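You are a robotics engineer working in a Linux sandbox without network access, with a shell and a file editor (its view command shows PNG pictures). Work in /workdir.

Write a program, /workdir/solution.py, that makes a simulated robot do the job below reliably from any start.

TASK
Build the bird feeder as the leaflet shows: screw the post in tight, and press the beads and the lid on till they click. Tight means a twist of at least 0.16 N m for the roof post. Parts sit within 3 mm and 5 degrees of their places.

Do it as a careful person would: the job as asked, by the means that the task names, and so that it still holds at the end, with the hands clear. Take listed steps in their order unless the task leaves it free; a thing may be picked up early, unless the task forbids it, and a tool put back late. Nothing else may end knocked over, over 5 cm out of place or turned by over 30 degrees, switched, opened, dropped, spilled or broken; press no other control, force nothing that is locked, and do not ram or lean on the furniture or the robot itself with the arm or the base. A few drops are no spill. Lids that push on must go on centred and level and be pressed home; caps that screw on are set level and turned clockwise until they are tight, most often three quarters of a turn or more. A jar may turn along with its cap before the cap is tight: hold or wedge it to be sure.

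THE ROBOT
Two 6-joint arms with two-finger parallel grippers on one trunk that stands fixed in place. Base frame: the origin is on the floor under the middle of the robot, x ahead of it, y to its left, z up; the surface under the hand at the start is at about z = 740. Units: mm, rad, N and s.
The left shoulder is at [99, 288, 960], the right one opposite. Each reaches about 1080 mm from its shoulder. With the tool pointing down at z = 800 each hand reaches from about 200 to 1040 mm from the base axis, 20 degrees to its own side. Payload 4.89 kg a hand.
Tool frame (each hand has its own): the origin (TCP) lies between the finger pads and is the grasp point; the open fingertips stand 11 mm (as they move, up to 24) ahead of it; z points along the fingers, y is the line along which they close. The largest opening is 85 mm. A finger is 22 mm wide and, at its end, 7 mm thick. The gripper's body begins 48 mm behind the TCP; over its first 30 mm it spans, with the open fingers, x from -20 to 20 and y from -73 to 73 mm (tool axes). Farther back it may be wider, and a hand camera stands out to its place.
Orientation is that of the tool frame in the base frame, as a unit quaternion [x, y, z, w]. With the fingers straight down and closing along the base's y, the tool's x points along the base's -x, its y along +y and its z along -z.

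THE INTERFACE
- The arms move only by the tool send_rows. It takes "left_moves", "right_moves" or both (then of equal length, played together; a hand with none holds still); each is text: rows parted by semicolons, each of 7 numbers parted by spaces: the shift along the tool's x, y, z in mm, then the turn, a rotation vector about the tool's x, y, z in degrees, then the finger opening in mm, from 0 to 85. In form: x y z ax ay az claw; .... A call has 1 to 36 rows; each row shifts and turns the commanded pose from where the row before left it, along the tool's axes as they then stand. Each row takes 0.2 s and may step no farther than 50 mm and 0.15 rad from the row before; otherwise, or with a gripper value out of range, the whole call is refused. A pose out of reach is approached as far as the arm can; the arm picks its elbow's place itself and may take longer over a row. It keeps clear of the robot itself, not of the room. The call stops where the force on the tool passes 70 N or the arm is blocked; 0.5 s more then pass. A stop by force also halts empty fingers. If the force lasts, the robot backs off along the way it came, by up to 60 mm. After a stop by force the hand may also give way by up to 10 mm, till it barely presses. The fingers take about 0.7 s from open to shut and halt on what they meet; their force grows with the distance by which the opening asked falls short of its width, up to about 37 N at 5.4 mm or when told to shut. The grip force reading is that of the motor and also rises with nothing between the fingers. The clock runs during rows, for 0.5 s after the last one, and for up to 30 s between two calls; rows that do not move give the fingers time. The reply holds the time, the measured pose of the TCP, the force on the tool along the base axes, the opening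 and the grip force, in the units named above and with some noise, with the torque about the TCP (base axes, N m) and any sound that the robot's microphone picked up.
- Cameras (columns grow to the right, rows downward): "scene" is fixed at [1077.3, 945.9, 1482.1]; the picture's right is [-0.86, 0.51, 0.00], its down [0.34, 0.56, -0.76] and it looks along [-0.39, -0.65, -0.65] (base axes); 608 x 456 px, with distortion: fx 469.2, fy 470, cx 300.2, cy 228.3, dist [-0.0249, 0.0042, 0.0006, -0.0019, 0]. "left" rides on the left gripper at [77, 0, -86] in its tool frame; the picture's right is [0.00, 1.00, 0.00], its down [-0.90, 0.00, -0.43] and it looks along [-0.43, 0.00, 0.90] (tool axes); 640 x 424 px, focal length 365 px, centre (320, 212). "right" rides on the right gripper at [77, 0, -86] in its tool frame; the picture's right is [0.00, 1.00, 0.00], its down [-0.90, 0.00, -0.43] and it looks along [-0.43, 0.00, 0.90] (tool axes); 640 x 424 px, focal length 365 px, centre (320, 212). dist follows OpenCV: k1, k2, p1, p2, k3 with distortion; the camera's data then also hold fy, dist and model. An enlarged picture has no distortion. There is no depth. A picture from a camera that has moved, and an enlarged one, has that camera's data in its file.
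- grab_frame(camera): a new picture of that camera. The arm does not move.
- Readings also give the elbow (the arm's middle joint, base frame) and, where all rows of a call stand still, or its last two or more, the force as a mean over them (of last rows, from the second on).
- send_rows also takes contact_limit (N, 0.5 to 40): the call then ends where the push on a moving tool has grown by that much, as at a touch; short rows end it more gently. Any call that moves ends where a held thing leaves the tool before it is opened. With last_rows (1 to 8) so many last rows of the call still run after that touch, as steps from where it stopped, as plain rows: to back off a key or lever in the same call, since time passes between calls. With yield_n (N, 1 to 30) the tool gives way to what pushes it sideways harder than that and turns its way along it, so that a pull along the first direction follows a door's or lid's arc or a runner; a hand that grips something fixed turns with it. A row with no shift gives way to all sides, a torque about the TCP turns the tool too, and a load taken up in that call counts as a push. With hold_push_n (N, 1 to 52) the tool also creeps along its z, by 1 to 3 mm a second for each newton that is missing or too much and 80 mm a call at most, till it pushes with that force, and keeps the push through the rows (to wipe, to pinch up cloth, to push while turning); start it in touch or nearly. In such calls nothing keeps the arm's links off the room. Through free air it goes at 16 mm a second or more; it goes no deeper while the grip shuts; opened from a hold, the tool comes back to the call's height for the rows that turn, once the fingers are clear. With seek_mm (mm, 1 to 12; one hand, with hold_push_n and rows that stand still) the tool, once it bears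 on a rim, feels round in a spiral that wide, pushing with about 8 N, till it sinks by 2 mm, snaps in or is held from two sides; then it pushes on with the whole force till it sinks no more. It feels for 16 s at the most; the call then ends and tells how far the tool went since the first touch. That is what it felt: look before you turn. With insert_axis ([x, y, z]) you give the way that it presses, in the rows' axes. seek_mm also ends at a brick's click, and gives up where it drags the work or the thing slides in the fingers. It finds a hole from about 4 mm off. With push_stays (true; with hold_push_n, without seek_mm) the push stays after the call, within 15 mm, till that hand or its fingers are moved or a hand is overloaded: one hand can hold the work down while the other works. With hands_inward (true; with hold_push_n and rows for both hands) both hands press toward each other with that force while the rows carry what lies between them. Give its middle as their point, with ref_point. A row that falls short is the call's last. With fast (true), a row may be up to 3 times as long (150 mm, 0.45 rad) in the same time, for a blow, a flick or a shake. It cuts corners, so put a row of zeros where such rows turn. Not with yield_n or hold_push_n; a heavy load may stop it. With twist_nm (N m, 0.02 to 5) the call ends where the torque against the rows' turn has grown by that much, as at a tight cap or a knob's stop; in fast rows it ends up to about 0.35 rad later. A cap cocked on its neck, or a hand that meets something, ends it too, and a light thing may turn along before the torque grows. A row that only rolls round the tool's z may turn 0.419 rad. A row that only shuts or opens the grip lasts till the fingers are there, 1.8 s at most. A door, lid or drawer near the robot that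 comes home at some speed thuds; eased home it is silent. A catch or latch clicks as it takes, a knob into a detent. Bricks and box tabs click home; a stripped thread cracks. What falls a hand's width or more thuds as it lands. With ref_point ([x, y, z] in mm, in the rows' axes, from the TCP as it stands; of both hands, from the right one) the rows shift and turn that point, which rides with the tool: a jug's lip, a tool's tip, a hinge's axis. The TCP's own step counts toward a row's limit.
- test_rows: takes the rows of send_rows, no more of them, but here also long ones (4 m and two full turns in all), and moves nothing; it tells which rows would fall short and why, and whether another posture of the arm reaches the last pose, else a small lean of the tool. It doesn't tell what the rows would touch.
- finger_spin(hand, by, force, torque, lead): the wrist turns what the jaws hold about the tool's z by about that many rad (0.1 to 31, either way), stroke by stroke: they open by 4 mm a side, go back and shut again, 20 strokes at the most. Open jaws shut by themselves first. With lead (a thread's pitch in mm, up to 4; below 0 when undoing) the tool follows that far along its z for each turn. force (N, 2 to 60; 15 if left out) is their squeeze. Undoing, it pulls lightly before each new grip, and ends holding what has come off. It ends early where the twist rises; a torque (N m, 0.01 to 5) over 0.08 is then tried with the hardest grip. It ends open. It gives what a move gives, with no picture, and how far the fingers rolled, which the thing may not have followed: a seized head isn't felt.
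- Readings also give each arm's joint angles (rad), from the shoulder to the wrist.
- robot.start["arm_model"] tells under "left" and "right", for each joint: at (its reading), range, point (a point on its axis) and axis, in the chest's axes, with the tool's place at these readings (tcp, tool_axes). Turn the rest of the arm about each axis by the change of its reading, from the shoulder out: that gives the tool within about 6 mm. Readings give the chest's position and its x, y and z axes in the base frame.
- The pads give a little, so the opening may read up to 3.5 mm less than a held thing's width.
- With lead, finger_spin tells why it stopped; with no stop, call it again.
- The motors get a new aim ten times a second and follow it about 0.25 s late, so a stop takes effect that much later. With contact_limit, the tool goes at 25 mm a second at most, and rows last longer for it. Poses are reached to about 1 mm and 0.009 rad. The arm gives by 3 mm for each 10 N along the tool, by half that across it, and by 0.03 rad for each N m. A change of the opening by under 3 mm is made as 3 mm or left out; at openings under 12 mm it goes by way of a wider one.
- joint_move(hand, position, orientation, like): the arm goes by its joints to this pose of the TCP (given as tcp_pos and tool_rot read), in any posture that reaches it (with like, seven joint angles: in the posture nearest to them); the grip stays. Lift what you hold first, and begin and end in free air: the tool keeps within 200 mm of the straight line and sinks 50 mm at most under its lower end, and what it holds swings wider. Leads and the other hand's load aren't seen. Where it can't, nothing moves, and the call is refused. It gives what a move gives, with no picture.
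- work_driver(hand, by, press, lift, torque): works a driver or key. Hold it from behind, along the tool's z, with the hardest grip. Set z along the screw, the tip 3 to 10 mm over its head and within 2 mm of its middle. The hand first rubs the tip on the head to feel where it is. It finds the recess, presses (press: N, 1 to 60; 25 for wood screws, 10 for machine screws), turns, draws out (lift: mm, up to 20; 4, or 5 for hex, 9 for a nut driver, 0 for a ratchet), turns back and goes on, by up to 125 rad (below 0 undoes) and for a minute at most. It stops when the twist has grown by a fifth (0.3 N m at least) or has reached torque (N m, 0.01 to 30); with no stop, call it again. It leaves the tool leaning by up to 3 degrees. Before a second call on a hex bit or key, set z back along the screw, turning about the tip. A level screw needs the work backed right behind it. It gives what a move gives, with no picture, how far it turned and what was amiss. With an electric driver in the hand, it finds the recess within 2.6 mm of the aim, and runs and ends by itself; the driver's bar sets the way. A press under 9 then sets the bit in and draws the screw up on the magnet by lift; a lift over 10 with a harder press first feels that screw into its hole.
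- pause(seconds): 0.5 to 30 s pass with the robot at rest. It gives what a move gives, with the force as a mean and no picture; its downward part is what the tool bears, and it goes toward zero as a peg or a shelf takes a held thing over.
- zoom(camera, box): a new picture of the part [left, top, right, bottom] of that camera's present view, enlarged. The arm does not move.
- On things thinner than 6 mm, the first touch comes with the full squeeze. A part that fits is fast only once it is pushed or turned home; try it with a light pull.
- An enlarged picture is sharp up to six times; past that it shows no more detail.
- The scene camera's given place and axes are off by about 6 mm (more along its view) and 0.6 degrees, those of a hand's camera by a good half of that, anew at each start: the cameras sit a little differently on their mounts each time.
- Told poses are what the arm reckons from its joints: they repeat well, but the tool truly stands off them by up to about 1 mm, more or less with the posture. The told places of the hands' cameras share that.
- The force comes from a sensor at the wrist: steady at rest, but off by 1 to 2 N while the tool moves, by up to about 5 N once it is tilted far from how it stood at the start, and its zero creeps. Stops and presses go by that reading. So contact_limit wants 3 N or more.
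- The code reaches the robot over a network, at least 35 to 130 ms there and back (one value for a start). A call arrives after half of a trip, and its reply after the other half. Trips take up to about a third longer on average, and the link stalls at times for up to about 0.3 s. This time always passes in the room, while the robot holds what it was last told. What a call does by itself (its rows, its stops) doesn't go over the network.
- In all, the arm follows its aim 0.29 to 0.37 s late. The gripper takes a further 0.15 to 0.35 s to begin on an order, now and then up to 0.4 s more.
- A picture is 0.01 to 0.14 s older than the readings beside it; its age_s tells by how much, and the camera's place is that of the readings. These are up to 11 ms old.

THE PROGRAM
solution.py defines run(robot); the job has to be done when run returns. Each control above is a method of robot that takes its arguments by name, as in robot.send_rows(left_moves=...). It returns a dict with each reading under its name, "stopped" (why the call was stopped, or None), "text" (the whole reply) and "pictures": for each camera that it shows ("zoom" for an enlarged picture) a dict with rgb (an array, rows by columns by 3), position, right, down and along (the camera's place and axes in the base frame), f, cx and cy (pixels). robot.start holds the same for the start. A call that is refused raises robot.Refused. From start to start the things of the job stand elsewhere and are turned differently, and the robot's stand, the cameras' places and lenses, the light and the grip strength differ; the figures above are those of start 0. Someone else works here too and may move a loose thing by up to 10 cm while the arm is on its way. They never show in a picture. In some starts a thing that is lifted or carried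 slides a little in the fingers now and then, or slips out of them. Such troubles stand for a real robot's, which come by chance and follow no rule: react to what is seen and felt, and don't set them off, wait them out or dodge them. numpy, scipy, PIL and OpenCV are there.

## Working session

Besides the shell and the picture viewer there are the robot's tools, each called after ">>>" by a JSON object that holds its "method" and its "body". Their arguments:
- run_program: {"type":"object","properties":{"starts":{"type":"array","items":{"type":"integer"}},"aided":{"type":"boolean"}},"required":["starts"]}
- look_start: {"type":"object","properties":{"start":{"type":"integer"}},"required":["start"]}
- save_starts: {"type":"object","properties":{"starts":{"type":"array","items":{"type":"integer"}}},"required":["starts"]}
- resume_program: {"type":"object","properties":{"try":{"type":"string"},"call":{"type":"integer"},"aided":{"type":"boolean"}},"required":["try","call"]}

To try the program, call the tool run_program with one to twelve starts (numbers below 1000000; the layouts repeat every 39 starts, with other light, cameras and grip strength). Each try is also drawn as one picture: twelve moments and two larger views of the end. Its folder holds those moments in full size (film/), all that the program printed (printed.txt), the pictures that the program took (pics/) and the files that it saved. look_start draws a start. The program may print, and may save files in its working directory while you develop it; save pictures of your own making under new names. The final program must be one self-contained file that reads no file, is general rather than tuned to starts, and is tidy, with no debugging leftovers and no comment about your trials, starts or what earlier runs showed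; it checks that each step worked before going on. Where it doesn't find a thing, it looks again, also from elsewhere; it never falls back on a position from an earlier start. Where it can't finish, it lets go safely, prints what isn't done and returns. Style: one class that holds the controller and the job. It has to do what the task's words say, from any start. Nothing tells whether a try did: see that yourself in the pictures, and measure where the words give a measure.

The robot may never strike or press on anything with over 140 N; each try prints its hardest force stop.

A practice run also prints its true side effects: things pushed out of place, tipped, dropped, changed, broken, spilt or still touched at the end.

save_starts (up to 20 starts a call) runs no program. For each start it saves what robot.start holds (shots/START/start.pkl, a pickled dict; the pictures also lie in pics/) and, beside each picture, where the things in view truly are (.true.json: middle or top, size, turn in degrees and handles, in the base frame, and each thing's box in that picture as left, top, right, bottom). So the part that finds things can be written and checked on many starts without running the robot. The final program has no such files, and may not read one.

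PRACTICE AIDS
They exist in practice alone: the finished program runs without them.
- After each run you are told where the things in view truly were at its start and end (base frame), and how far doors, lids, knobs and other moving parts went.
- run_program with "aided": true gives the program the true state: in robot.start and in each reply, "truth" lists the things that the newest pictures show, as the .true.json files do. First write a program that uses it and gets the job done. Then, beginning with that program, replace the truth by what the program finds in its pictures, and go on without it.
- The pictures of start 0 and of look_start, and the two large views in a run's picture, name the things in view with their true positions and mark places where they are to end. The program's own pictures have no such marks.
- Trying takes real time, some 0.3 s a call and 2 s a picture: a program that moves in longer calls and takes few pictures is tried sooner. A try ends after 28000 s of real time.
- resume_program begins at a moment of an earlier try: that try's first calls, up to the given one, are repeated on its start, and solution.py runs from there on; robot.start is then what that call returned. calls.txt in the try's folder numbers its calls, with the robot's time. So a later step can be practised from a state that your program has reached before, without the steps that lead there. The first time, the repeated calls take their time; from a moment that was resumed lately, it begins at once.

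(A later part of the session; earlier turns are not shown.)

```bash
cd /workdir; cat src/p1_geometry.py
```

```text
"""Builds the bird feeder: post, cups, spools, long rails, short rails, beads, lid.

Lengths are in mm. A pose is a 4 x 4 matrix in the base frame. A part's own frame has its
origin in the middle of its underside, z up, and x along its length.
"""
from functools import lru_cache
from itertools import combinations, permutations, product
from types import SimpleNamespace

import cv2
import numpy as np
from scipy.spatial import ConvexHull
from scipy.spatial.transform import Rotation

DEG = np.pi / 180
TABLE = 740.0
MIRROR = {"left": np.array([1.0, 1.0, 1.0]), "right": np.array([1.0, -1.0, 1.0])}

# The left arm; the right one is its mirror image.
ARM_BASE = np.array([60.0, 420.0, 960.0])
UPPER_ARM, FOREARM, WRIST_SIDE, WRIST_LINK, TOOL_LENGTH = 425.0, 392.0, 134.0, 100.0, 242.0
JOINT_LOW = np.array([-2.8, -1.5, 0.3, -1.0, 0.4, -2.95])
JOINT_HIGH = np.array([2.8, 1.85, 2.75, 4.6, 2.75, 2.95])
CAMERA = np.array([[0, -0.903, -0.429, 77], [1, 0, 0, 0], [0, -0.429, 0.903, -86], [0, 0, 0, 1]])
PICTURE, FOCAL = np.array([640, 424]), 365.0

# Turned parts: (radius, height) from the foot up, and the corners that show as rings.
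PROFILES = {
    "post": ([(0, 0), (16, 0), (16, 8), (10, 16), (9, 30), (12.5, 60), (14, 85), (14, 108),
              (10, 118), (10, 125), (4.7, 125), (4.7, 133), (3, 135), (0, 135)], (10,)),
    "cup": ([(0, 0), (15.5, 0), (17, 1.5), (17, 9), (14, 12), (21, 21), (23.7, 36), (23.7, 41),
             (24, 46), (21.8, 46), (0, 46)], (6, 7, 8, 9)),
    "spool": ([(0, 0), (3.6, 0), (13, 0), (13, 3), (12.2, 5), (12.2, 23), (13, 25), (13, 28),
               (3.6, 28), (0, 28)], (1, 4, 7, 8)),
    "bead": ([(0, 0), (7.3, 0), (9, 2), (11, 8), (11, 14), (9, 19), (5, 22), (0, 22)], (1,)),
    "lid": ([(0, 0), (85, 0), (85, 2.3), (83, 4), (60, 13.5), (35, 20), (12, 23), (12, 28),
             (15, 36), (15, 45), (11, 48), (0, 48)], (6,)),
}
# The tilts in degrees, other than upright, at which a turned part comes to rest.
RESTS = {"post": (91.3,), "cup": (78, 180), "spool": (90,), "bead": (93, 180)}
BOXES = {"board": (210, 150, 18), "long rail": (202, 18, 12), "short rail": (142, 18, 12)}
RAIL_HOLES = {"long rail": 85.0, "short rail": 55.0}
DOWELS = [(85.0, 55.0), (-85.0, 55.0), (-85.0, -55.0), (85.0, -55.0)]
POCKETS = [(46.5, 0.0), (-46.5, 0.0)]
BOARD_TOP, DOWEL_TOP, STUD_TOP = 18.0, 80.0, 30.0
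LEAFLET_WIDTH, LEAFLET_HEIGHT, LEAFLET_SLOPE = 434.0, 266.0, np.tan(30 * DEG)

# The leaflet's steps, each with its parts' places on the board as (x, y, z, heading).
STEPS = {
    "post": [(0, 0, 18, 0)],
    "cup": [(*pocket, 11, 0) for pocket in POCKETS],
    "spool": [(*dowel, 18, 0) for dowel in DOWELS],
    "long rail": [(0, 55, 46, 0), (0, -55, 46, 0)],
    "short rail": [(85, 0, 58, np.pi / 2), (-85, 0, 58, np.pi / 2)],
    "bead": [(*dowel, 70, 0) for dowel in DOWELS],
    "lid": [(0, 0, 143, 0)],
}
# The height over the table at which a part meets its peg or pocket, and how far above its
# final place it stops before it is screwed or pressed home.
ENTRY = {"post": (STUD_TOP, 5), "cup": (BOARD_TOP, 0), "spool": (DOWEL_TOP, 0),
         "long rail": (DOWEL_TOP, 0), "short rail": (DOWEL_TOP, 0), "bead": (DOWEL_TOP, 1.6),
         "lid": (153, 2)}
# Where the pads take a part: its width there, that height, and the lowest the fingers may go.
HOLDS = {"post": (28, 97, 84), "cup": (48, 41, 28), "spool": (26, 17, 3.5), "bead": (22, 11, 3),
         "long rail": (18, 7, 2.5), "short rail": (18, 7, 2.5), "lid": (30, 40, 25)}
LEANS = (0, 10, -10, 20, -20, 28, 35)
PLAY = 10       # the fingers open so much wider than a part
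HOVER = 55      # the height from which a part is looked at before it is taken
TIGHT = 0.26    # N m; the task asks for at least 0.16
LEAD = 0.2      # how far the post sinks for each radian


# ---------------------------------------------------------------- poses and the arm

def frame(x=0.0, y=0.0, z=0.0, rx=0.0, ry=0.0, rz=0.0):
    """The pose with this shift and this rotation vector."""
    pose = np.eye(4)
    pose[:3, :3] = cv2.Rodrigues(np.array([rx, ry, rz], float))[0]
    pose[:3, 3] = x, y, z
    return pose


def apply(pose, points):
    return points @ pose[:3, :3].T + pose[:3, 3]


def inverse(pose):
    return np.linalg.inv(pose)


def raised(pose, by):
    return frame(z=by) @ pose


def turn_of(pose):
    return Rotation.from_matrix(pose[:3, :3]).as_rotvec()


def distance(a, b):
    """How far apart two poses are on the plan."""
    return np.hypot(*(a[:2, 3] - b[:2, 3]))


def upright(pose):
    return pose[2, 2] > 0.7


def on_side(pose):
    return abs(pose[2, 2]) < 0.7


def unit(vectors):
    return vectors / (np.linalg.norm(vectors, axis=-1, keepdims=True) + 1e-12)


def pointing(place, yaw=0.0, lean=0.0):
    """A tool that points down and faces along yaw, its fingers leaning forward by lean."""
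    return frame(*place, rz=yaw) @ frame(ry=np.pi - lean)


def between(start, end, count):
    """Poses along the straight line after start and up to end."""
    shift, turn = end[:3, 3] - start[:3, 3], turn_of(inverse(start) @ end)
    return [frame(*shift * k) @ start @ frame(0, 0, 0, *turn * k)
            for k in np.arange(1, count + 1) / count]


def strides(start, end, step):
    """How many rows it takes from start to end, at so many mm a row."""
    change = inverse(start) @ end
    return max(np.linalg.norm(change[:3, 3]) / step, np.linalg.norm(turn_of(change)) / 0.13)


def straight(start, end, step):
    return between(start, end, int(strides(start, end, step)) + 1)


def halved(poses):
    """The poses with those half way between them."""
    return poses[:1] + [pose for pair in zip(poses, poses[1:]) for pose in between(*pair, 2)]


def joints_for(hand, tool):
    """The joint angles for a tool pose, or None where it is out of easy reach."""
    x, z, place = (tool[:3, i] * MIRROR[hand] for i in (0, 2, 3))
    wrist = place - TOOL_LENGTH * z - ARM_BASE
    radius = np.hypot(wrist[0], wrist[1])
    if radius < 1.3 * WRIST_SIDE:
        return None
    heading = np.arctan2(wrist[1], wrist[0]) + np.arcsin(WRIST_SIDE / radius)
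    ahead = np.array([np.cos(heading), np.sin(heading), 0.0])
    pitch = np.arctan2(z @ ahead, -z[2])
    link = ahead * np.cos(pitch) + [0, 0, np.sin(pitch)]
    end = wrist - WRIST_LINK * link
    out, up = end @ ahead, end[2]
    bend = (out**2 + up**2 - UPPER_ARM**2 - FOREARM**2) / (2 * UPPER_ARM * FOREARM)
    if abs(bend) > 1:
        return None
    elbow = np.arccos(bend)
    shoulder = np.arctan2(out, up) - np.arctan2(FOREARM * np.sin(elbow), UPPER_ARM + FOREARM * bend)
    swing = np.arccos(np.clip(z[0] * ahead[1] - z[1] * ahead[0], -1, 1))
    roll = np.arctan2(np.linalg.det([z, link, x]), -link @ x)
    joints = np.array([-heading, shoulder, elbow, shoulder + elbow + pitch, swing, roll])
    return joints if np.all((joints > JOINT_LOW) & (joints < JOINT_HIGH)) else None


def arm_at(hand, joints):
    """The tool pose at these joint angles, and points along the forearm and the wrist."""
    heading, shoulder, elbow, wrist, swing, roll = joints * [-1, 1, 1, 1, 1, 1]
    ahead = np.array([np.cos(heading), np.sin(heading), 0.0])
    side, up = np.array([-ahead[1], ahead[0], 0.0]), np.array([0.0, 0.0, 1.0])
    slope, pitch = shoulder + elbow, wrist - shoulder - elbow
    middle = ARM_BASE + UPPER_ARM * (np.sin(shoulder) * ahead + np.cos(shoulder) * up)
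    end = middle + FOREARM * (np.sin(slope) * ahead + np.cos(slope) * up)
    link = np.cos(pitch) * ahead + np.sin(pitch) * up
    centre = end - WRIST_SIDE * side + WRIST_LINK * link
    z = np.sin(swing) * (np.sin(pitch) * ahead - np.cos(pitch) * up) - np.cos(swing) * side
    x = np.sin(roll) * np.cross(z, link) - np.cos(roll) * link
    x, z, place = np.array([x, z, centre + TOOL_LENGTH * z]) * MIRROR[hand]
    tool = np.eye(4)
    tool[:3] = np.column_stack([x, np.cross(z, x), z, place])
    spine = [(middle + end) / 2, (middle + 3 * end) / 4, end, end - WRIST_SIDE / 2 * side,
             end - WRIST_SIDE * side, centre]
    return tool, np.array(spine) * MIRROR[hand]


def by_joints(hand, start, end):
    """Poses after start and up to end on the way along which all joints turn evenly."""
    first, last = joints_for(hand, start), joints_for(hand, end)
    count = int(strides(start, end, 40)) + 1
    while True:
        poses = [arm_at(hand, joints)[0] for joints in np.linspace(first, last, count + 1)]
        worst = max(strides(*pair, 45) for pair in zip(poses, poses[1:]))
        if worst <= 1:
            return poses[1:]
        count = int(count * worst) + 1


def within_reach(hand, tool, inward):
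    """The pose drawn toward the arm's base by inward mm, or by as many more as it takes."""
    toward = unit((ARM_BASE * MIRROR[hand] - tool[:3, 3]) * [1, 1, 0])
    for by in range(inward, inward + 300, 20):
        if joints_for(hand, frame(*toward * by) @ tool) is not None:
            return frame(*toward * by) @ tool
    return None


# ---------------------------------------------------------------- shapes

def block(xs, ys, zs):
    return np.array(list(product(xs, ys, zs)), float)


def turned(profile, x=0.0, y=0.0, sides=12):
    angles = np.arange(sides) * 2 * np.pi / sides
    return np.array([(x + r * np.cos(a), y + r * np.sin(a), z) for r, z in profile for a in angles])


def fingertip(opening):
    """How far the fingertips stand ahead of the TCP."""
    return np.sqrt(57.15**2 - (opening / 2 - 5.1) ** 2) - 32.85


@lru_cache(None)
def pieces(kind, opening=0):
    """A thing, or the gripper at some opening, as the corners of convex pieces."""
    if kind == "gripper":
        half, tip = opening / 2, fingertip(opening)
        pad = [(half, tip), (half + 7, tip), (half + 14, tip - 38), (half, tip - 38)]
        links = [(half, tip - 38), (half + 14, tip - 32), (half + 32, tip - 48),
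                 (62 + opening / 8, -62), (62 + opening / 8, -90), (8, -90)]
        fingers = [np.array([(x, side * y, z) for y, z in shape for x in (-width, width)])
                   for shape, width in ((pad, 11), (links, 20)) for side in (1, -1)]
        return fingers + [block((-20, 20), (-38, 38), (-100, -48)),
                          block((-52, -30), (-14, 14), (-122, -87)),
                          block((64, 102), (-22, 22), (-118, -78)),
                          turned([(40, -200), (40, -100)])]
    if kind == "leaflet":
        back, half = LEAFLET_HEIGHT * LEAFLET_SLOPE, LEAFLET_WIDTH / 2
        return [np.array([(x, y, z) for y in (-half, half)
                          for x, z in ((0, 0), (back, LEAFLET_HEIGHT), (back + 20, 0))])]
    if kind in BOXES:
        length, width, height = BOXES[kind]
        found = [block((-length / 2, length / 2), (-width / 2, width / 2), (0, height))]
        if kind == "board":
            found += [turned([(3.2, BOARD_TOP), (3.2, DOWEL_TOP)], *dowel, 6) for dowel in DOWELS]
        return found
    profile = PROFILES[kind][0]
    cuts = {"post": (1, 4, 9, 12), "lid": (1, 6, 10)}.get(kind, (1, len(profile) - 2))
    return [turned(profile[a:b + 1], sides=24 if kind == "lid" else 12)
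            for a, b in zip(cuts, cuts[1:])]


def height_of(kind):
    return BOXES[kind][2] if kind in BOXES else PROFILES[kind][0][-1][1]


def middle_of(kind, pose):
    return apply(pose, np.array([0, 0, height_of(kind) / 2]))


def resting(kind, spot, tilt=0.0, heading=0.0, level=0.0):
    """A part with its middle over spot and its top tilted towards heading, lying on a level."""
    pose = frame(*spot[:2], rz=heading) @ frame(ry=tilt * DEG) @ frame(z=-height_of(kind) / 2)
    return raised(pose, TABLE + level - apply(pose, np.vstack(pieces(kind)))[:, 2].min())


def faces(corners):
    """The outward planes (normal, offset) round a convex piece."""
    return np.unique(ConvexHull(corners).equations.round(5), axis=0)


@lru_cache(None)
def hulls(kind, opening=0):
    return [faces(piece) for piece in pieces(kind, opening)]


@lru_cache(None)
def skin(kind, opening=0):
    """Points spread over the surface of a thing or of the gripper."""
    found = []
    for piece in pieces(kind, opening):
        points = [piece]
        for triangle in piece[ConvexHull(piece).simplices]:
            n = int(np.ptp(triangle, axis=0).max() / 6) + 1
            points.append([np.array([i, j, n - i - j]) @ triangle / n
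                           for i in range(n + 1) for j in range(n + 1 - i)])
        points = np.vstack(points)
        cell = np.clip(np.ptp(piece, axis=0).max() / 7, 5, 12)
        found.append(points[np.unique(np.floor(points / cell), axis=0, return_index=True)[1]])
    return np.vstack(found)


def columns(kind, pose):
    """A thing's pieces drawn down to the table: what is clear of them may rise straight up."""
    found = []
    for piece in pieces(kind):
        corners = apply(pose, piece)
        corners = np.vstack([corners, corners * [1, 1, 0] + [0, 0, TABLE - 50]])
        found.append((corners.min(0), corners.max(0), faces(corners)))
    return found


def gaps(points, obstacles, within):
    """The distances from the points to those obstacles that come within so many mm of them."""
    low, high = points.min(0) - within, points.max(0) + within
    found = [within]
    for first, last, planes in obstacles:
        if (first < high).all() and (last > low).all():
            near = points[((points > first - within) & (points < last + within)).all(1)]
            if len(near):
                found.append(min((near @ planes[:, :3].T + planes[:, 3]).max(1).min(), within))
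    return np.array(found)


def shaded(points, eye, solids, margin):
    """Which of the points lie behind one of the convex solids, grown by margin."""
    hidden = np.zeros(len(points), bool)
    for planes in solids:
        at_eye = planes[:, :3] @ eye + planes[:, 3] - margin
        change = (points - eye) @ planes[:, :3].T + 1e-9
        crossing = -at_eye / change
        enters = np.where(change < 0, crossing, 0).max(1)
        leaves = np.where(change > 0, crossing, 1).min(1)
        hidden |= np.maximum(enters, 0) < np.minimum(leaves, 1)
    return hidden
```

```bash
cd /workdir; cat src/p2_vision.py
```

```text
# ---------------------------------------------------------------- pictures

# Hue (degrees) and saturation of each part, once the table has been balanced to grey.
COLOURS = {"post": (-20, 13, 0.4, 1), "bead": (39, 68, 0.4, 1), "board": (14, 39, 0.14, 0.7),
           "spool": (14, 42, 0.12, 0.7), "cup": (20, 48, 0.15, 0.7), "lid": (180, 215, 0.1, 0.65),
           "short rail": (210, 240, 0.25, 1), "long rail": (-60, 300, 0, 0.2),
           "thread": (160, 195, 0.35, 1), "band": (208, 240, 0.35, 1)}
# The least score (see judge) at which a thing counts as seen.
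GOOD_FIT = {"board": 0.42, "post": 0.4, "cup": 0.32, "spool": 0.36, "long rail": 0.46,
            "short rail": 0.42, "bead": 0.36, "lid": 0.4}


def white_balance(rgb):
    """The colour of the pale surfaces in a picture."""
    pixels = cv2.blur(rgb, (5, 5)).reshape(-1, 3) + 1.0
    bright = pixels.max(1)
    pale = pixels[(pixels.min(1) > 0.75 * bright) & (bright > 80) & (bright < 245)]
    return np.median(pale / pale.mean(1, keepdims=True), 0) if len(pale) > 500 else np.ones(3)


def make_view(picture, tool, opening, white, mount):
    """A picture with its camera's pose and what the searches below need of it."""
    told = np.eye(4)
    axes = np.column_stack([picture["right"], picture["down"], picture["along"]])
    told[:3] = np.column_stack([Rotation.from_matrix(axes).as_matrix(), picture["position"]])
    rgb = cv2.GaussianBlur((picture["rgb"] / white).astype(np.float32), (0, 0), 0.8)
    hue, saturation, _ = cv2.split(cv2.cvtColor(rgb / 255, cv2.COLOR_RGB2HSV))
    view = SimpleNamespace(rgb=rgb, hue=(hue + 60) % 360 - 60, saturation=saturation, slopes={},
                           told=told, told_focal=picture["f"], tool=tool, opening=int(opening),
                           centre=np.array([picture["cx"], picture["cy"]]) - 0.5)
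    return remount(view, mount)


def remount(view, mount):
    """The view with its camera's shift, turn and focal length corrected."""
    camera = view.told @ frame(*mount[:6])
    return SimpleNamespace(**{**vars(view), "camera": camera, "eye": camera[:3, 3],
                              "focal": view.told_focal * (1 + mount[6])})


def imagined_view(tool, opening):
    """What the hand's camera would take in from this tool pose."""
    camera = tool @ CAMERA
    return SimpleNamespace(camera=camera, eye=camera[:3, 3], focal=FOCAL, centre=PICTURE / 2,
                           tool=tool, opening=int(opening))


def project(view, points):
    local = (points - view.eye) @ view.camera[:3, :3]
    return view.centre + view.focal * local[..., :2] / np.maximum(local[..., 2:], 1)


def sight(view, pixels):
    flat = (np.asarray(pixels, float) - view.centre) / view.focal
    return np.concatenate([flat, np.ones_like(flat[..., :1])], -1) @ view.camera[:3, :3].T


def on_level(view, pixels, height):
    """Where the pixels lie if they show something this high over the table."""
    rays = sight(view, pixels)
    return view.eye + rays * (TABLE + height - view.eye[2]) / np.minimum(rays[..., 2:], -0.05)


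def pixel_size(view, point):
    return max((point - view.eye) @ view.camera[:3, 2], 20) / view.focal


def sample(image, pixels):
    grid = pixels.astype(np.float32)
    return cv2.remap(image, grid[..., 0], grid[..., 1], cv2.INTER_LINEAR,
                     borderMode=cv2.BORDER_REPLICATE)


def visible(view, points, others):
    """Which points are in the picture and behind neither the fingers nor the other things."""
    pixels = project(view, points)
    seen = ((pixels > 4) & (pixels < PICTURE - 5)).all(1)
    solids = [(view.tool, hulls("gripper", view.opening)[:5])]
    for pose, planes in solids + [(other.pose, hulls(other.kind)) for other in others]:
        if seen.any():
            back = inverse(pose)
            seen[seen] = ~shaded(apply(back, points[seen]), apply(back, view.eye), planes, 1.5)
    return seen


def behind(thing, point, eye):
    """Whether a point lies in a thing or, as seen from eye, behind it."""
    back = inverse(thing.pose)
    solids = hulls(thing.kind)[:1 if thing.kind == "board" else None]
    return shaded(apply(back, point[None]), apply(back, eye), solids, 3)[0]


def among(thing, things):
    return any(thing is other for other in things)


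def coloured(view, kind):
    first, last, least, most = COLOURS[kind]
    return ((view.hue >= first) & (view.hue <= last) & (view.saturation >= least)
            & (view.saturation <= most) & (view.rgb.max(2) > 30))


# ---------------------------------------------------------------- outlines and how they fit

def ring(x, y, z, radius, count):
    angles = np.arange(count) * 2 * np.pi / count
    out = np.column_stack([np.cos(angles), np.sin(angles), 0 * angles])
    return np.hstack([[x, y, z] + radius * out, np.cross([0, 0, 1], out)])


def edge(start, end, count):
    start, end = np.array(start, float), np.array(end, float)
    points = start + np.outer((np.arange(count) + 0.5) / count, end - start)
    return np.hstack([points, np.tile(unit(end - start), (count, 1))])


def turned_outline(profile, rings, eye):
    """The rings and the silhouette of a turned shape as seen from eye."""
    profile = np.array(profile, float)
    steps = np.diff(profile, axis=0)
    normals = unit(steps[:, ::-1] * [1, -1])
    spacing = np.sqrt(profile.max()) / 3
    lines = []
    for i, (radius, z) in enumerate(profile[1:-1], 1):
        circle = ring(0, 0, z, radius, int(np.clip(2 * np.pi * radius / spacing, 12, 90)))
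        towards = (eye - circle[:, :3])
        local = np.column_stack([(towards[:, :2] * circle[:, :2]).sum(1) / radius, towards[:, 2]])
        below, above = local @ normals[i - 1] > 0, local @ normals[i] > 0
        lines.append(circle[below | above if i in rings else below ^ above])
    reach, bearing = np.hypot(*eye[:2]) + 1e-6, np.arctan2(eye[1], eye[0])
    for start, step, normal in zip(profile, steps, normals):
        level = normal[0] * start[0] - normal[1] * (eye[2] - start[1])
        if abs(level) < abs(normal[0]) * reach:
            for angle in bearing + np.array([1, -1]) * np.arccos(level / (normal[0] * reach)):
                ends = [(r * np.cos(angle), r * np.sin(angle), z) for r, z in (start, start + step)]
                lines.append(edge(*ends, int(np.hypot(*step) / spacing) + 1))
    lines = np.vstack(lines)
    rays = lines[:, None, :3] + unit(eye - lines[:, None, :3]) * np.geomspace(1, 150, 40)[:, None]
    body = np.interp(rays[..., 2], profile[:, 1], profile[:, 0], 0, 0)
    return lines[~(np.hypot(rays[..., 0], rays[..., 1]) < body - 0.15).any(1)]


def outline(kind, eye):
    """Points and directions, a row each, along the edges that a thing shows from eye."""
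    if kind in PROFILES:
        return turned_outline(*PROFILES[kind], eye)
    if kind == "leaflet":
        sheet = pieces(kind)[0][[0, 1, 4, 3]]
        return np.vstack([edge(sheet[i], sheet[(i + 1) % 4], 40) for i in range(4)])
    length, width, height = BOXES[kind]
    half, middle = np.array(BOXES[kind]) / 2, np.array([0, 0, height / 2])
    facing = np.sign(eye - middle) * (np.abs(eye - middle) > half)
    lines = []
    for first, second in combinations(block((-1, 1), (-1, 1), (-1, 1)), 2):
        if (first != second).sum() == 1 and ((first == second) & (first == facing)).any():
            count = int(np.clip(np.abs(first - second) @ half / 1.5, 0, 28))
            lines.append(edge(middle + first * half, middle + second * half, count))
    if kind != "board":
        lines += [ring(x * RAIL_HOLES[kind], 0, height * (facing[2] > 0), 4, 20)
                  for x in (1, -1) if facing[2]]
        return np.vstack(lines)
    lines += [ring(*pocket, height, 18, 24) for pocket in POCKETS]
    for dowel in DOWELS:
        side = unit(np.cross([0, 0, 1], eye - [*dowel, 0])) * 3
        lines += [edge([*dowel, low] + s, [*dowel, high] + s, 6) for s in (side, -side)
                  for low, high in ((height + 3, DOWEL_TOP - 10), (DOWEL_TOP - 8, DOWEL_TOP - 2))]
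        lines.append(ring(*dowel, DOWEL_TOP, 1.8, 12))
    return np.vstack(lines)


def lines_in(view, kind, pose, others):
    """The part of a thing's outline that the view shows, and how large a share that is.
    The board's outline includes what is fitted to it."""
    lines = outline(kind, apply(inverse(pose), view.eye))
    riders = [other for other in others if kind == "board" and other.seat is not None]
    others = [other for other in others if not among(other, riders)]
    riders = [SimpleNamespace(kind=rider.kind, seat=rider.seat, pose=pose @ rider.seat)
              for rider in riders]
    seen = visible(view, apply(pose, lines[:, :3]), others + riders)
    for rider in riders:
        more = outline(rider.kind, apply(inverse(rider.pose), view.eye))
        more = more[::len(more) // 40 + 1]
        rest = others + [other for other in riders if other is not rider]
        seen = np.r_[seen, visible(view, apply(rider.pose, more[:, :3]), rest)]
        more = np.hstack([apply(rider.seat, more[:, :3]), more[:, 3:] @ rider.seat[:3, :3].T])
        lines = np.vstack([lines, more])
    return lines[seen], seen.mean()


def trace(view, lines, poses):
    """The pixels of the lines and their normals in the picture, for one pose or many."""
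    turns, shifts = np.swapaxes(poses[..., :3, :3], -1, -2), poses[..., None, :3, 3]
    pixels = project(view, lines[:, :3] @ turns + shifts)
    along = unit(project(view, (lines[:, :3] + 0.1 * lines[:, 3:]) @ turns + shifts) - pixels)
    return pixels, along[..., ::-1] * [1, -1]


def support(view, lines, poses, blur=1.0):
    """For each pose, how well (0 to 1) the picture's edges run along the lines."""
    if blur not in view.slopes:
        smooth = cv2.GaussianBlur(np.log(view.rgb + 15), (0, 0), 0.7 * blur)
        gx, gy = (cv2.Sobel(smooth, -1, *order, scale=blur / 8) for order in ((1, 0), (0, 1)))
        view.slopes[blur] = np.dstack([(g * h).sum(2) for g, h in ((gx, gx), (gx, gy), (gy, gy))])
    pixels, normals = trace(view, lines, poses)
    xx, xy, yy = np.moveaxis(sample(view.slopes[blur], pixels), -1, 0)
    nx, ny = np.moveaxis(normals, -1, 0)
    across = np.maximum(xx * nx * nx + 2 * xy * nx * ny + yy * ny * ny, 0)
    along = np.sqrt(np.maximum(xx + yy - across, 0))
    strength = np.maximum(np.sqrt(across) - 2 * along, 0)
    return (strength / (strength + along + 0.02)).mean(-1)


def nearest_edges(view, lines, pose, reach):
    """The strongest edge across each line, within reach pixels."""
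    pixels, normals = trace(view, lines, pose)
    steps = np.arange(-reach - 1, reach + 1.1, 0.5)
    probes = pixels[:, None] + steps[:, None] * normals[:, None]
    sideways = normals[:, None, ::-1] * [1, -1]
    profile = sum(sample(view.rgb, probes + k * sideways) for k in (-1, 0, 1)) / 3
    slope, steps = np.linalg.norm(profile[:, 2:] - profile[:, :-2], axis=2), steps[1:-1]
    best = (slope * (1 - 0.5 * (steps / reach) ** 2))[:, 1:-1].argmax(1) + 1
    before, peak, after = (slope[np.arange(len(best)), best + k] for k in (-1, 0, 1))
    offset = steps[best] + 0.25 * (before - after) / np.minimum(before - 2 * peak + after, -1e-6)
    good = (peak >= before) & (peak >= after) & (peak > 4)
    return lines[good, :3], (pixels + offset[:, None] * normals)[good], normals[good]


def shifted(pose, pivot, change):
    """The pose after a shift and a turn that are given in the pivot's frame."""
    return pivot @ frame(*change) @ inverse(pivot) @ pose


def sweep(view, kind, pose, pivot, spread, others, branches=1):
    """The best pose on ever finer grids that start out as wide as spread. Of the first grid,
    so many of the best poses are followed up."""
    lines = lines_in(view, kind, pose, others)[0]
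    if len(lines) < 12:
        return pose
    lines = lines[::len(lines) // 150 + 1]
    pixels = trace(view, lines, np.array([shifted(pose, pivot, change) for change in np.diag(spread)]))[0]
    width = np.percentile(np.linalg.norm(pixels - trace(view, lines, pose)[0], axis=2), 80, axis=1)
    step = 1.0
    while np.prod(2 * np.round(width / step) + 1) > 800 * branches:
        step *= 1.2
    counts = np.round(width / step).astype(int)
    cells = np.array(list(product(*(range(-n, n + 1) for n in counts))))
    grid = cells / np.maximum(counts, 1)
    changes = np.tile(np.eye(4), (len(grid), 1, 1))
    changes[:, :3, 3] = (grid * spread)[:, :3]
    changes[:, :3, :3] = Rotation.from_rotvec((grid * spread)[:, 3:]).as_matrix()
    poses = pivot @ changes @ inverse(pivot) @ pose
    scores = support(view, lines, poses, float(np.round(step))) * (1 - 0.04 * (grid**2).sum(1))
    if step < 1.5:
        return poses[scores.argmax()]
    found = []
    for _ in range(branches):
        best = scores.argmax()
        scores[np.abs(cells - cells[best]).max(1) < 3] = 0
        found.append(sweep(view, kind, poses[best], pivot,
                           spread * np.minimum(1.5 * step / (width + 1e-9), 1), others))
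    return max(found, key=lambda place: judge(view, kind, place, others)[1])


def refine(views, kind, pose, pivot, doubt, others, reaches=(3, 2), mount=None):
    """Fits a thing's outline to the views. doubt gives the freedom of each of the pose's six
    numbers and, with mount, that of the camera's seven too. Returns both."""
    doubt = np.array(doubt, float)
    free = np.flatnonzero(doubt)

    def unpack(values):
        change = np.zeros(len(doubt))
        change[free] = values * doubt[free]
        moved = views if mount is None else [remount(view, mount + change[6:]) for view in views]
        return shifted(pose, pivot, change[:6]), moved, change[6:]

    def misses(values):
        place, moved, _ = unpack(values)
        return np.concatenate([((project(view, apply(place, points)) - pixels) * normals).sum(1)
                               for view, (points, pixels, normals) in zip(moved, edges)])

    values = np.zeros(len(free))
    for reach in reaches:
        place, moved, _ = unpack(values)
        shown = [lines_in(view, kind, place, others)[0] for view in moved]
        edges = [nearest_edges(view, lines, place, reach) if len(lines) else
                 (np.zeros((0, 3)), np.zeros((0, 2)), np.zeros((0, 2)))
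                 for view, lines in zip(moved, shown)]
        for _ in range(5):
            miss = misses(values)
            slopes = np.column_stack([misses(values + nudge) - miss
                                      for nudge in 1e-4 * np.eye(len(free))]) / 1e-4
            weighted = slopes.T * 0.3 / (1 + (4 * miss / reach) ** 2)
            values = values - np.linalg.solve(weighted @ slopes + np.eye(len(free)),
                                              weighted @ miss + values)
    place, _, change = unpack(values)
    return place, None if mount is None else mount + change


def judge(view, kind, pose, others, colour=0.25):
    """How much of a thing the view should show at this pose, and how well it does (0 to 1).
    A wrong colour costs this share of the score; glare can wash it out."""
    lines, share = lines_in(view, kind, pose, others)
    if len(lines) < 12:
        return 0.0, 0.0
    if kind in BOXES:
        length, width, height = BOXES[kind]
        spots = block(np.linspace(-0.3, 0.3, 9) * length, (-width / 5, width / 5), [height])
    else:
        radius, height = {"post": (4, 85), "cup": (13, 44), "spool": (8.5, 28), "bead": (5, 11),
                          "lid": (65, 12)}[kind]
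        spots = ring(0, 0, height, radius, 16)[:, :3]
    spots = apply(pose, spots)
    spots = spots[visible(view, spots, [other for other in others if other.kind != "board"])]
    tint = 1.0
    if len(spots) > 3:
        u, v = project(view, spots).round().astype(int).T
        tint = min(coloured(view, kind)[v, u].mean() / 0.5, 1)
    return share, support(view, lines, pose[None])[0] * (1 - colour * (1 - tint))


def locate(view, kind, pose, slack, others):
    """The pose of a thing that rests within slack mm of where it is thought to be."""
    swivel = min(slack / 70, 0.15) if kind in BOXES or on_side(pose) else 0
    found = []
    for turn in (0, np.pi) if kind == "post" and on_side(pose) else (0,):
        pivot = frame(*middle_of(kind, pose))
        place = sweep(view, kind, shifted(pose, pivot, [0, 0, 0, 0, 0, turn]), pivot,
                      np.array([slack, slack, 0, 0, 0, swivel]), others)
        pivot = frame(*middle_of(kind, place))
        found.append(refine([view], kind, place, pivot, [4, 4, 0, 0, 0, swivel], others)[0])
    return max(found, key=lambda place: judge(view, kind, place, others)[1])


def locate_held(view, kind, pose, grip):
    """The pose of a held part that may have slid between the fingers or swung round the grip.
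    One picture tells little of depth, so that changes only where the part is seen to have slid."""
    along = apply(inverse(grip), view.eye)
    pivot = grip @ frame(ry=np.arctan2(along[0], along[2]))
    swing = 0.05 * (kind != "bead")
    tilt, reaches = (0.03, (10, 6, 3, 2)) if kind == "post" else (0.005, (5, 3, 2))
    doubt = np.array([2, 0.5, 2, tilt, swing, tilt])
    swept = sweep(view, kind, pose, pivot, np.array([9, 0, 9, 0, 4 * swing, 0]), [], 3)
    fits = [refine([view], kind, start, pivot, doubt * [1, 1, deep, 1, 1, 1], [], reaches)[0]
            for start, deep in ((pose, 0), (pose, 1), (swept, 1))]
    slid = abs(apply(inverse(pivot) @ fits[0] @ inverse(pose), grip[:3, 3])[0]) > 0.9
    scores = np.array([judge(view, kind, fit, [])[1] for fit in fits])
    best = np.argmax(scores + [-0.1 if slid else 0.2, 0.06, 0])
    return fits[best] if scores[best] > GOOD_FIT[kind] else None


# ---------------------------------------------------------------- finding things

def patches(view, kind, height, least):
    """The patches of a part's colour, as (middle, heading, length, width, border) at a height."""
    mask = cv2.morphologyEx(coloured(view, kind).astype(np.uint8), cv2.MORPH_OPEN,
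                            np.ones((7, 7) if kind == "board" else (3, 3)))
    for contour in cv2.findContours(mask, cv2.RETR_LIST, cv2.CHAIN_APPROX_NONE)[0]:
        border = on_level(view, contour[:, 0], height)[:, :2].astype(np.float32)
        if cv2.contourArea(border) > least and cv2.contourArea(contour, True) < 0:
            middle, size, angle = cv2.minAreaRect(border)
            heading = (angle + 90 * (size[1] > size[0])) * DEG
            yield np.array(middle), heading, max(size), min(size), border


def peaks(image, size, least):
    rows, cols = np.nonzero((image > least) & (image >= cv2.dilate(image, np.ones((size, size)))))
    order = np.argsort(-image[rows, cols])[:80]
    return np.column_stack([cols, rows])[order]


def guesses(view):
    """Rough (kind, poses, slack) of what in a view looks like a part on the table."""
    def flat(middle, heading=0.0):
        return frame(middle[0], middle[1], TABLE, rz=heading)

    for middle, heading, length, width, _ in patches(view, "board", 18, 14000):
        if length < 290 and width < 220:
            yield "board", [flat(middle, heading + turn) for turn in (0, np.pi / 2)], 35
    for middle, _, length, _, _ in patches(view, "lid", 10, 5000):
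        if length < 210:
            yield "lid", [flat(middle)], 45
    for middle, heading, length, _, border in patches(view, "post", 14, 600):
        if length < 400:
            foot = border[np.linalg.norm(border - view.eye[:2], axis=1).argmin()]
            standing = flat(foot + 16 * unit(middle - foot))
            yield "post", [standing, resting("post", middle, *RESTS["post"], heading)], 15
    for middle, heading, length, width, _ in patches(view, "short rail", 10, 1200):
        if length < 165 and width < 40:
            along = np.array([np.cos(heading), np.sin(heading)]) * (142 - length) / 2
            yield "short rail", [flat(middle + k * along, heading) for k in (1, -1)], 7
    for middle, _, length, width, _ in patches(view, "bead", 11, 130):
        if length < 48 and width < 32:
            yield "bead", [flat(middle)], 5
    scale = pixel_size(view, on_level(view, view.centre, 20))
    grey = np.log(view.rgb.max(2) + 15)
    size = int(8 / scale) * 2 + 1
    dark = cv2.morphologyEx(grey, cv2.MORPH_BLACKHAT, np.ones((size, size)))
    seeds = cv2.GaussianBlur(np.minimum(dark, 0.4) * coloured(view, "cup"), (0, 0), 11 / scale)
    for pixel in peaks(seeds, 2 * size + 1, 0.07)[:8]:
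        yield "cup", [flat(on_level(view, pixel, 44))], 10
    spots = peaks(cv2.GaussianBlur(dark, (0, 0), 2 / scale), size, 0.25)
    holes = []
    for pixel in spots:
        for kind, height in (("spool", 28), ("long rail", 12)):
            place = on_level(view, pixel, height)
            around = project(view, ring(*place, 7.5, 12)[:, :3])[None]
            if ((sample(grey, around) > grey[pixel[1], pixel[0]] + 0.2).mean() > 0.9
                    and sample(coloured(view, kind).astype(np.float32), around).mean() > 0.55):
                if kind == "spool":
                    yield kind, [flat(place)], 4
                else:
                    holes.append(place)
    for a, b in combinations(holes, 2):
        if abs(np.linalg.norm(b - a) - 2 * RAIL_HOLES["long rail"]) < 8:
            yield "long rail", [flat((a + b) / 2, np.arctan2(*(b - a)[1::-1]))], 3


def clues(view, kind):
    """Points that may belong to a part of this kind, however it lies."""
    found = [middle_of(kind, poses[0]) for other, poses, _ in guesses(view) if other == kind]
    if kind != "long rail":
        colour = {"spool": "thread", "cup": "band"}.get(kind, kind)
        found += [np.r_[middle, TABLE + 20] for middle, *_ in patches(view, colour, 20, 40)]
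    return found


def identify(views, kind, point, levels, others):
    """How a part lies near point, on one of the levels: (its score, its pose), best first."""
    turns = np.arange(0, 360, 20) * DEG
    ways = [(0, turn) for turn in turns[:9 if kind in BOXES else 1]]
    ways += [(tilt, turn) for tilt in RESTS.get(kind, ()) for turn in turns[:18 if tilt < 180 else 1]]
    size = np.ptp(skin(kind), axis=0).max()
    found = []
    for level, (tilt, heading) in product(levels, ways):
        pose = resting(kind, point, tilt, heading, level)
        spot = on_level(views[0], project(views[0], point), middle_of(kind, pose)[2] - TABLE)
        pose = locate(views[0], kind, resting(kind, spot, tilt, heading, level),
                      min(size / 2, 35), others)
        loose = 0.1 * on_side(pose)
        pose = refine(views, kind, pose, frame(*middle_of(kind, pose), rz=heading),
                      [3, 3, loose * 15, 0, loose, 2 * loose + 0.1 * (kind in BOXES)], others,
                      (8, 4, 2))[0]
        shares, scores = np.array([judge(view, kind, pose, others, 0) for view in views]).T
        found.append((shares @ scores / max(shares.sum(), 0.8), pose))
    return sorted(found, key=lambda option: -option[0])


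def landmarks(view):
    """The rays to a view's SIFT features, and their descriptors."""
    grey = cv2.equalizeHist(np.clip(view.rgb.mean(2), 0, 255).astype(np.uint8))
    points, descriptors = cv2.SIFT_create(1500, contrastThreshold=0.02).detectAndCompute(grey, None)
    return unit(sight(view, np.array([point.pt for point in points]).reshape(-1, 2))), descriptors


def triangulate(first, second):
    """The points in space that two views both show."""
    (rays, marks), (other_rays, other_marks) = first.landmarks, second.landmarks
    base = second.eye - first.eye
    if min(len(rays), len(other_rays)) < 2 or np.linalg.norm(base) < 50:
        return np.zeros((0, 3))
    pairs = [(best.queryIdx, best.trainIdx)
             for best, next_best in cv2.BFMatcher().knnMatch(marks, other_marks, 2)
             if best.distance < 0.8 * next_best.distance]
    i, j = np.array(pairs, int).reshape(-1, 2).T
    normals = np.cross(rays[i], other_rays[j])
    sines = np.linalg.norm(normals, axis=1) + 1e-9
    lengths = (np.cross(base, other_rays[j]) * normals).sum(1) / sines**2
    good = (sines > 0.12) & (np.abs(normals @ base) / sines < 6) & (lengths > 150)
    return (first.eye + lengths[:, None] * rays[i])[good]


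def fit_leaflet(cloud, views):
    """The leaflet's pose from points in space, and the share of its width that they cover."""
    height = cloud[:, 2] - TABLE
    cloud = cloud[(height > 30) & (height < LEAFLET_HEIGHT)]
    setback = (cloud[:, 2] - TABLE) * LEAFLET_SLOPE
    best = np.zeros(len(cloud), bool), 0.0, 0.0
    for heading in np.arange(0, 360) * DEG if len(cloud) else ():
        depth = cloud[:, :2] @ [np.cos(heading), np.sin(heading)] - setback
        ordered = np.sort(depth)
        start = ordered[(np.searchsorted(ordered, ordered + 10) - np.arange(len(depth))).argmax()]
        on_sheet = (depth >= start) & (depth < start + 10)
        if on_sheet.sum() > best[0].sum():
            best = on_sheet, heading, start + 5
    on_sheet, heading, depth = best
    if on_sheet.sum() < 25 or np.std(cloud[on_sheet, 2]) < 20:
        return None, 0.0
    left, right = np.percentile(cloud[on_sheet, :2] @ [-np.sin(heading), np.cos(heading)], [2, 98])
    pose = frame(rz=heading) @ frame(depth, (left + right) / 2, TABLE)
    slack = max(LEAFLET_WIDTH - (right - left), 30) / 2
    poses = np.array([pose @ frame(y=y) for y in np.arange(-slack, slack, 2)])
    shown = [(view, lines_in(view, "leaflet", pose, [])[0]) for view in views]
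    scores = sum((support(view, lines, poses, 3.0) * len(lines) for view, lines in shown
                  if len(lines)), np.zeros(len(poses)))
    return poses[scores.argmax()], (right - left) / LEAFLET_WIDTH


# ---------------------------------------------------------------- grasps

def grasps(kind, leans):
    """(cost, tool pose in the part's frame) of the ways to hold a part, the handiest first."""
    width, height, floor = HOLDS[kind]
    offsets = {"long rail": (0, 25, -25, 42, -42, 55, -55), "short rail": (0, 18, -18, 32, -32),
               "post": (0,)}
    found = []
    for lean, offset in product(np.array(leans) * DEG, offsets.get(kind, (0, 5, -5))):
        depth = (height - floor - 11 * abs(np.sin(lean))) / np.cos(lean)
        hold = pointing((offset, 0, height), 0, lean) @ frame(z=max(depth, -2) - fingertip(width))
        found.append((2 * lean**2 + abs(lean) + abs(offset) / (80 if kind in BOXES else 3), hold))
    return sorted(found, key=lambda grasp: grasp[0])


def side_grasps(kind, slants):
    """The same for a turned part that is to lie on its side before or after. The tool slants
    this far from the part's axis, either way round."""
    width, length = HOLDS[kind][0], height_of(kind)
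    height = {"post": HOLDS["post"][1], "cup": 30}.get(kind, length / 2)
    found = []
    for slant, side in product(np.array(slants) * DEG, (1, -1)):
        sine, cosine, spare = np.sin(slant), abs(np.cos(slant)), 1 + 1.5 * abs(np.cos(2 * slant))
        standing = height if slant < np.pi / 2 else length - height
        depth = min((min(width / 2, 22) - spare - 11 * cosine) / sine,
                    (standing - spare - 11 * sine) / max(cosine, 0.01) if cosine > 0.55 else 20)
        if depth > 2:
            hold = pointing((0, 0, height), 0, side * slant) @ frame(z=depth - fingertip(width))
            found.append((abs(slant - slants[0] * DEG) + 0.5 * (side < 0), hold))
    return sorted(found, key=lambda grasp: grasp[0])


def end_grasps(kind):
    """The same for a short turned part on its side, taken from end to end."""
    length = height_of(kind)
    ahead = frame(z=min(HOLDS[kind][0] / 2, 17) - 3 - fingertip(length))
    return [(3, frame(z=length / 2) @ frame(ry=np.pi / 2) @ frame(rz=turn) @ ahead)
            for turn in (np.pi / 2, -np.pi / 2) if length < 50]


def like_poses(kind, pose):
    """The poses that look the same as this one and leave the fingers' line level."""
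    count = 24 if kind in PROFILES and not on_side(pose) else 2
    return [pose @ frame(rz=2 * np.pi * k / count) for k in range(count)]
```

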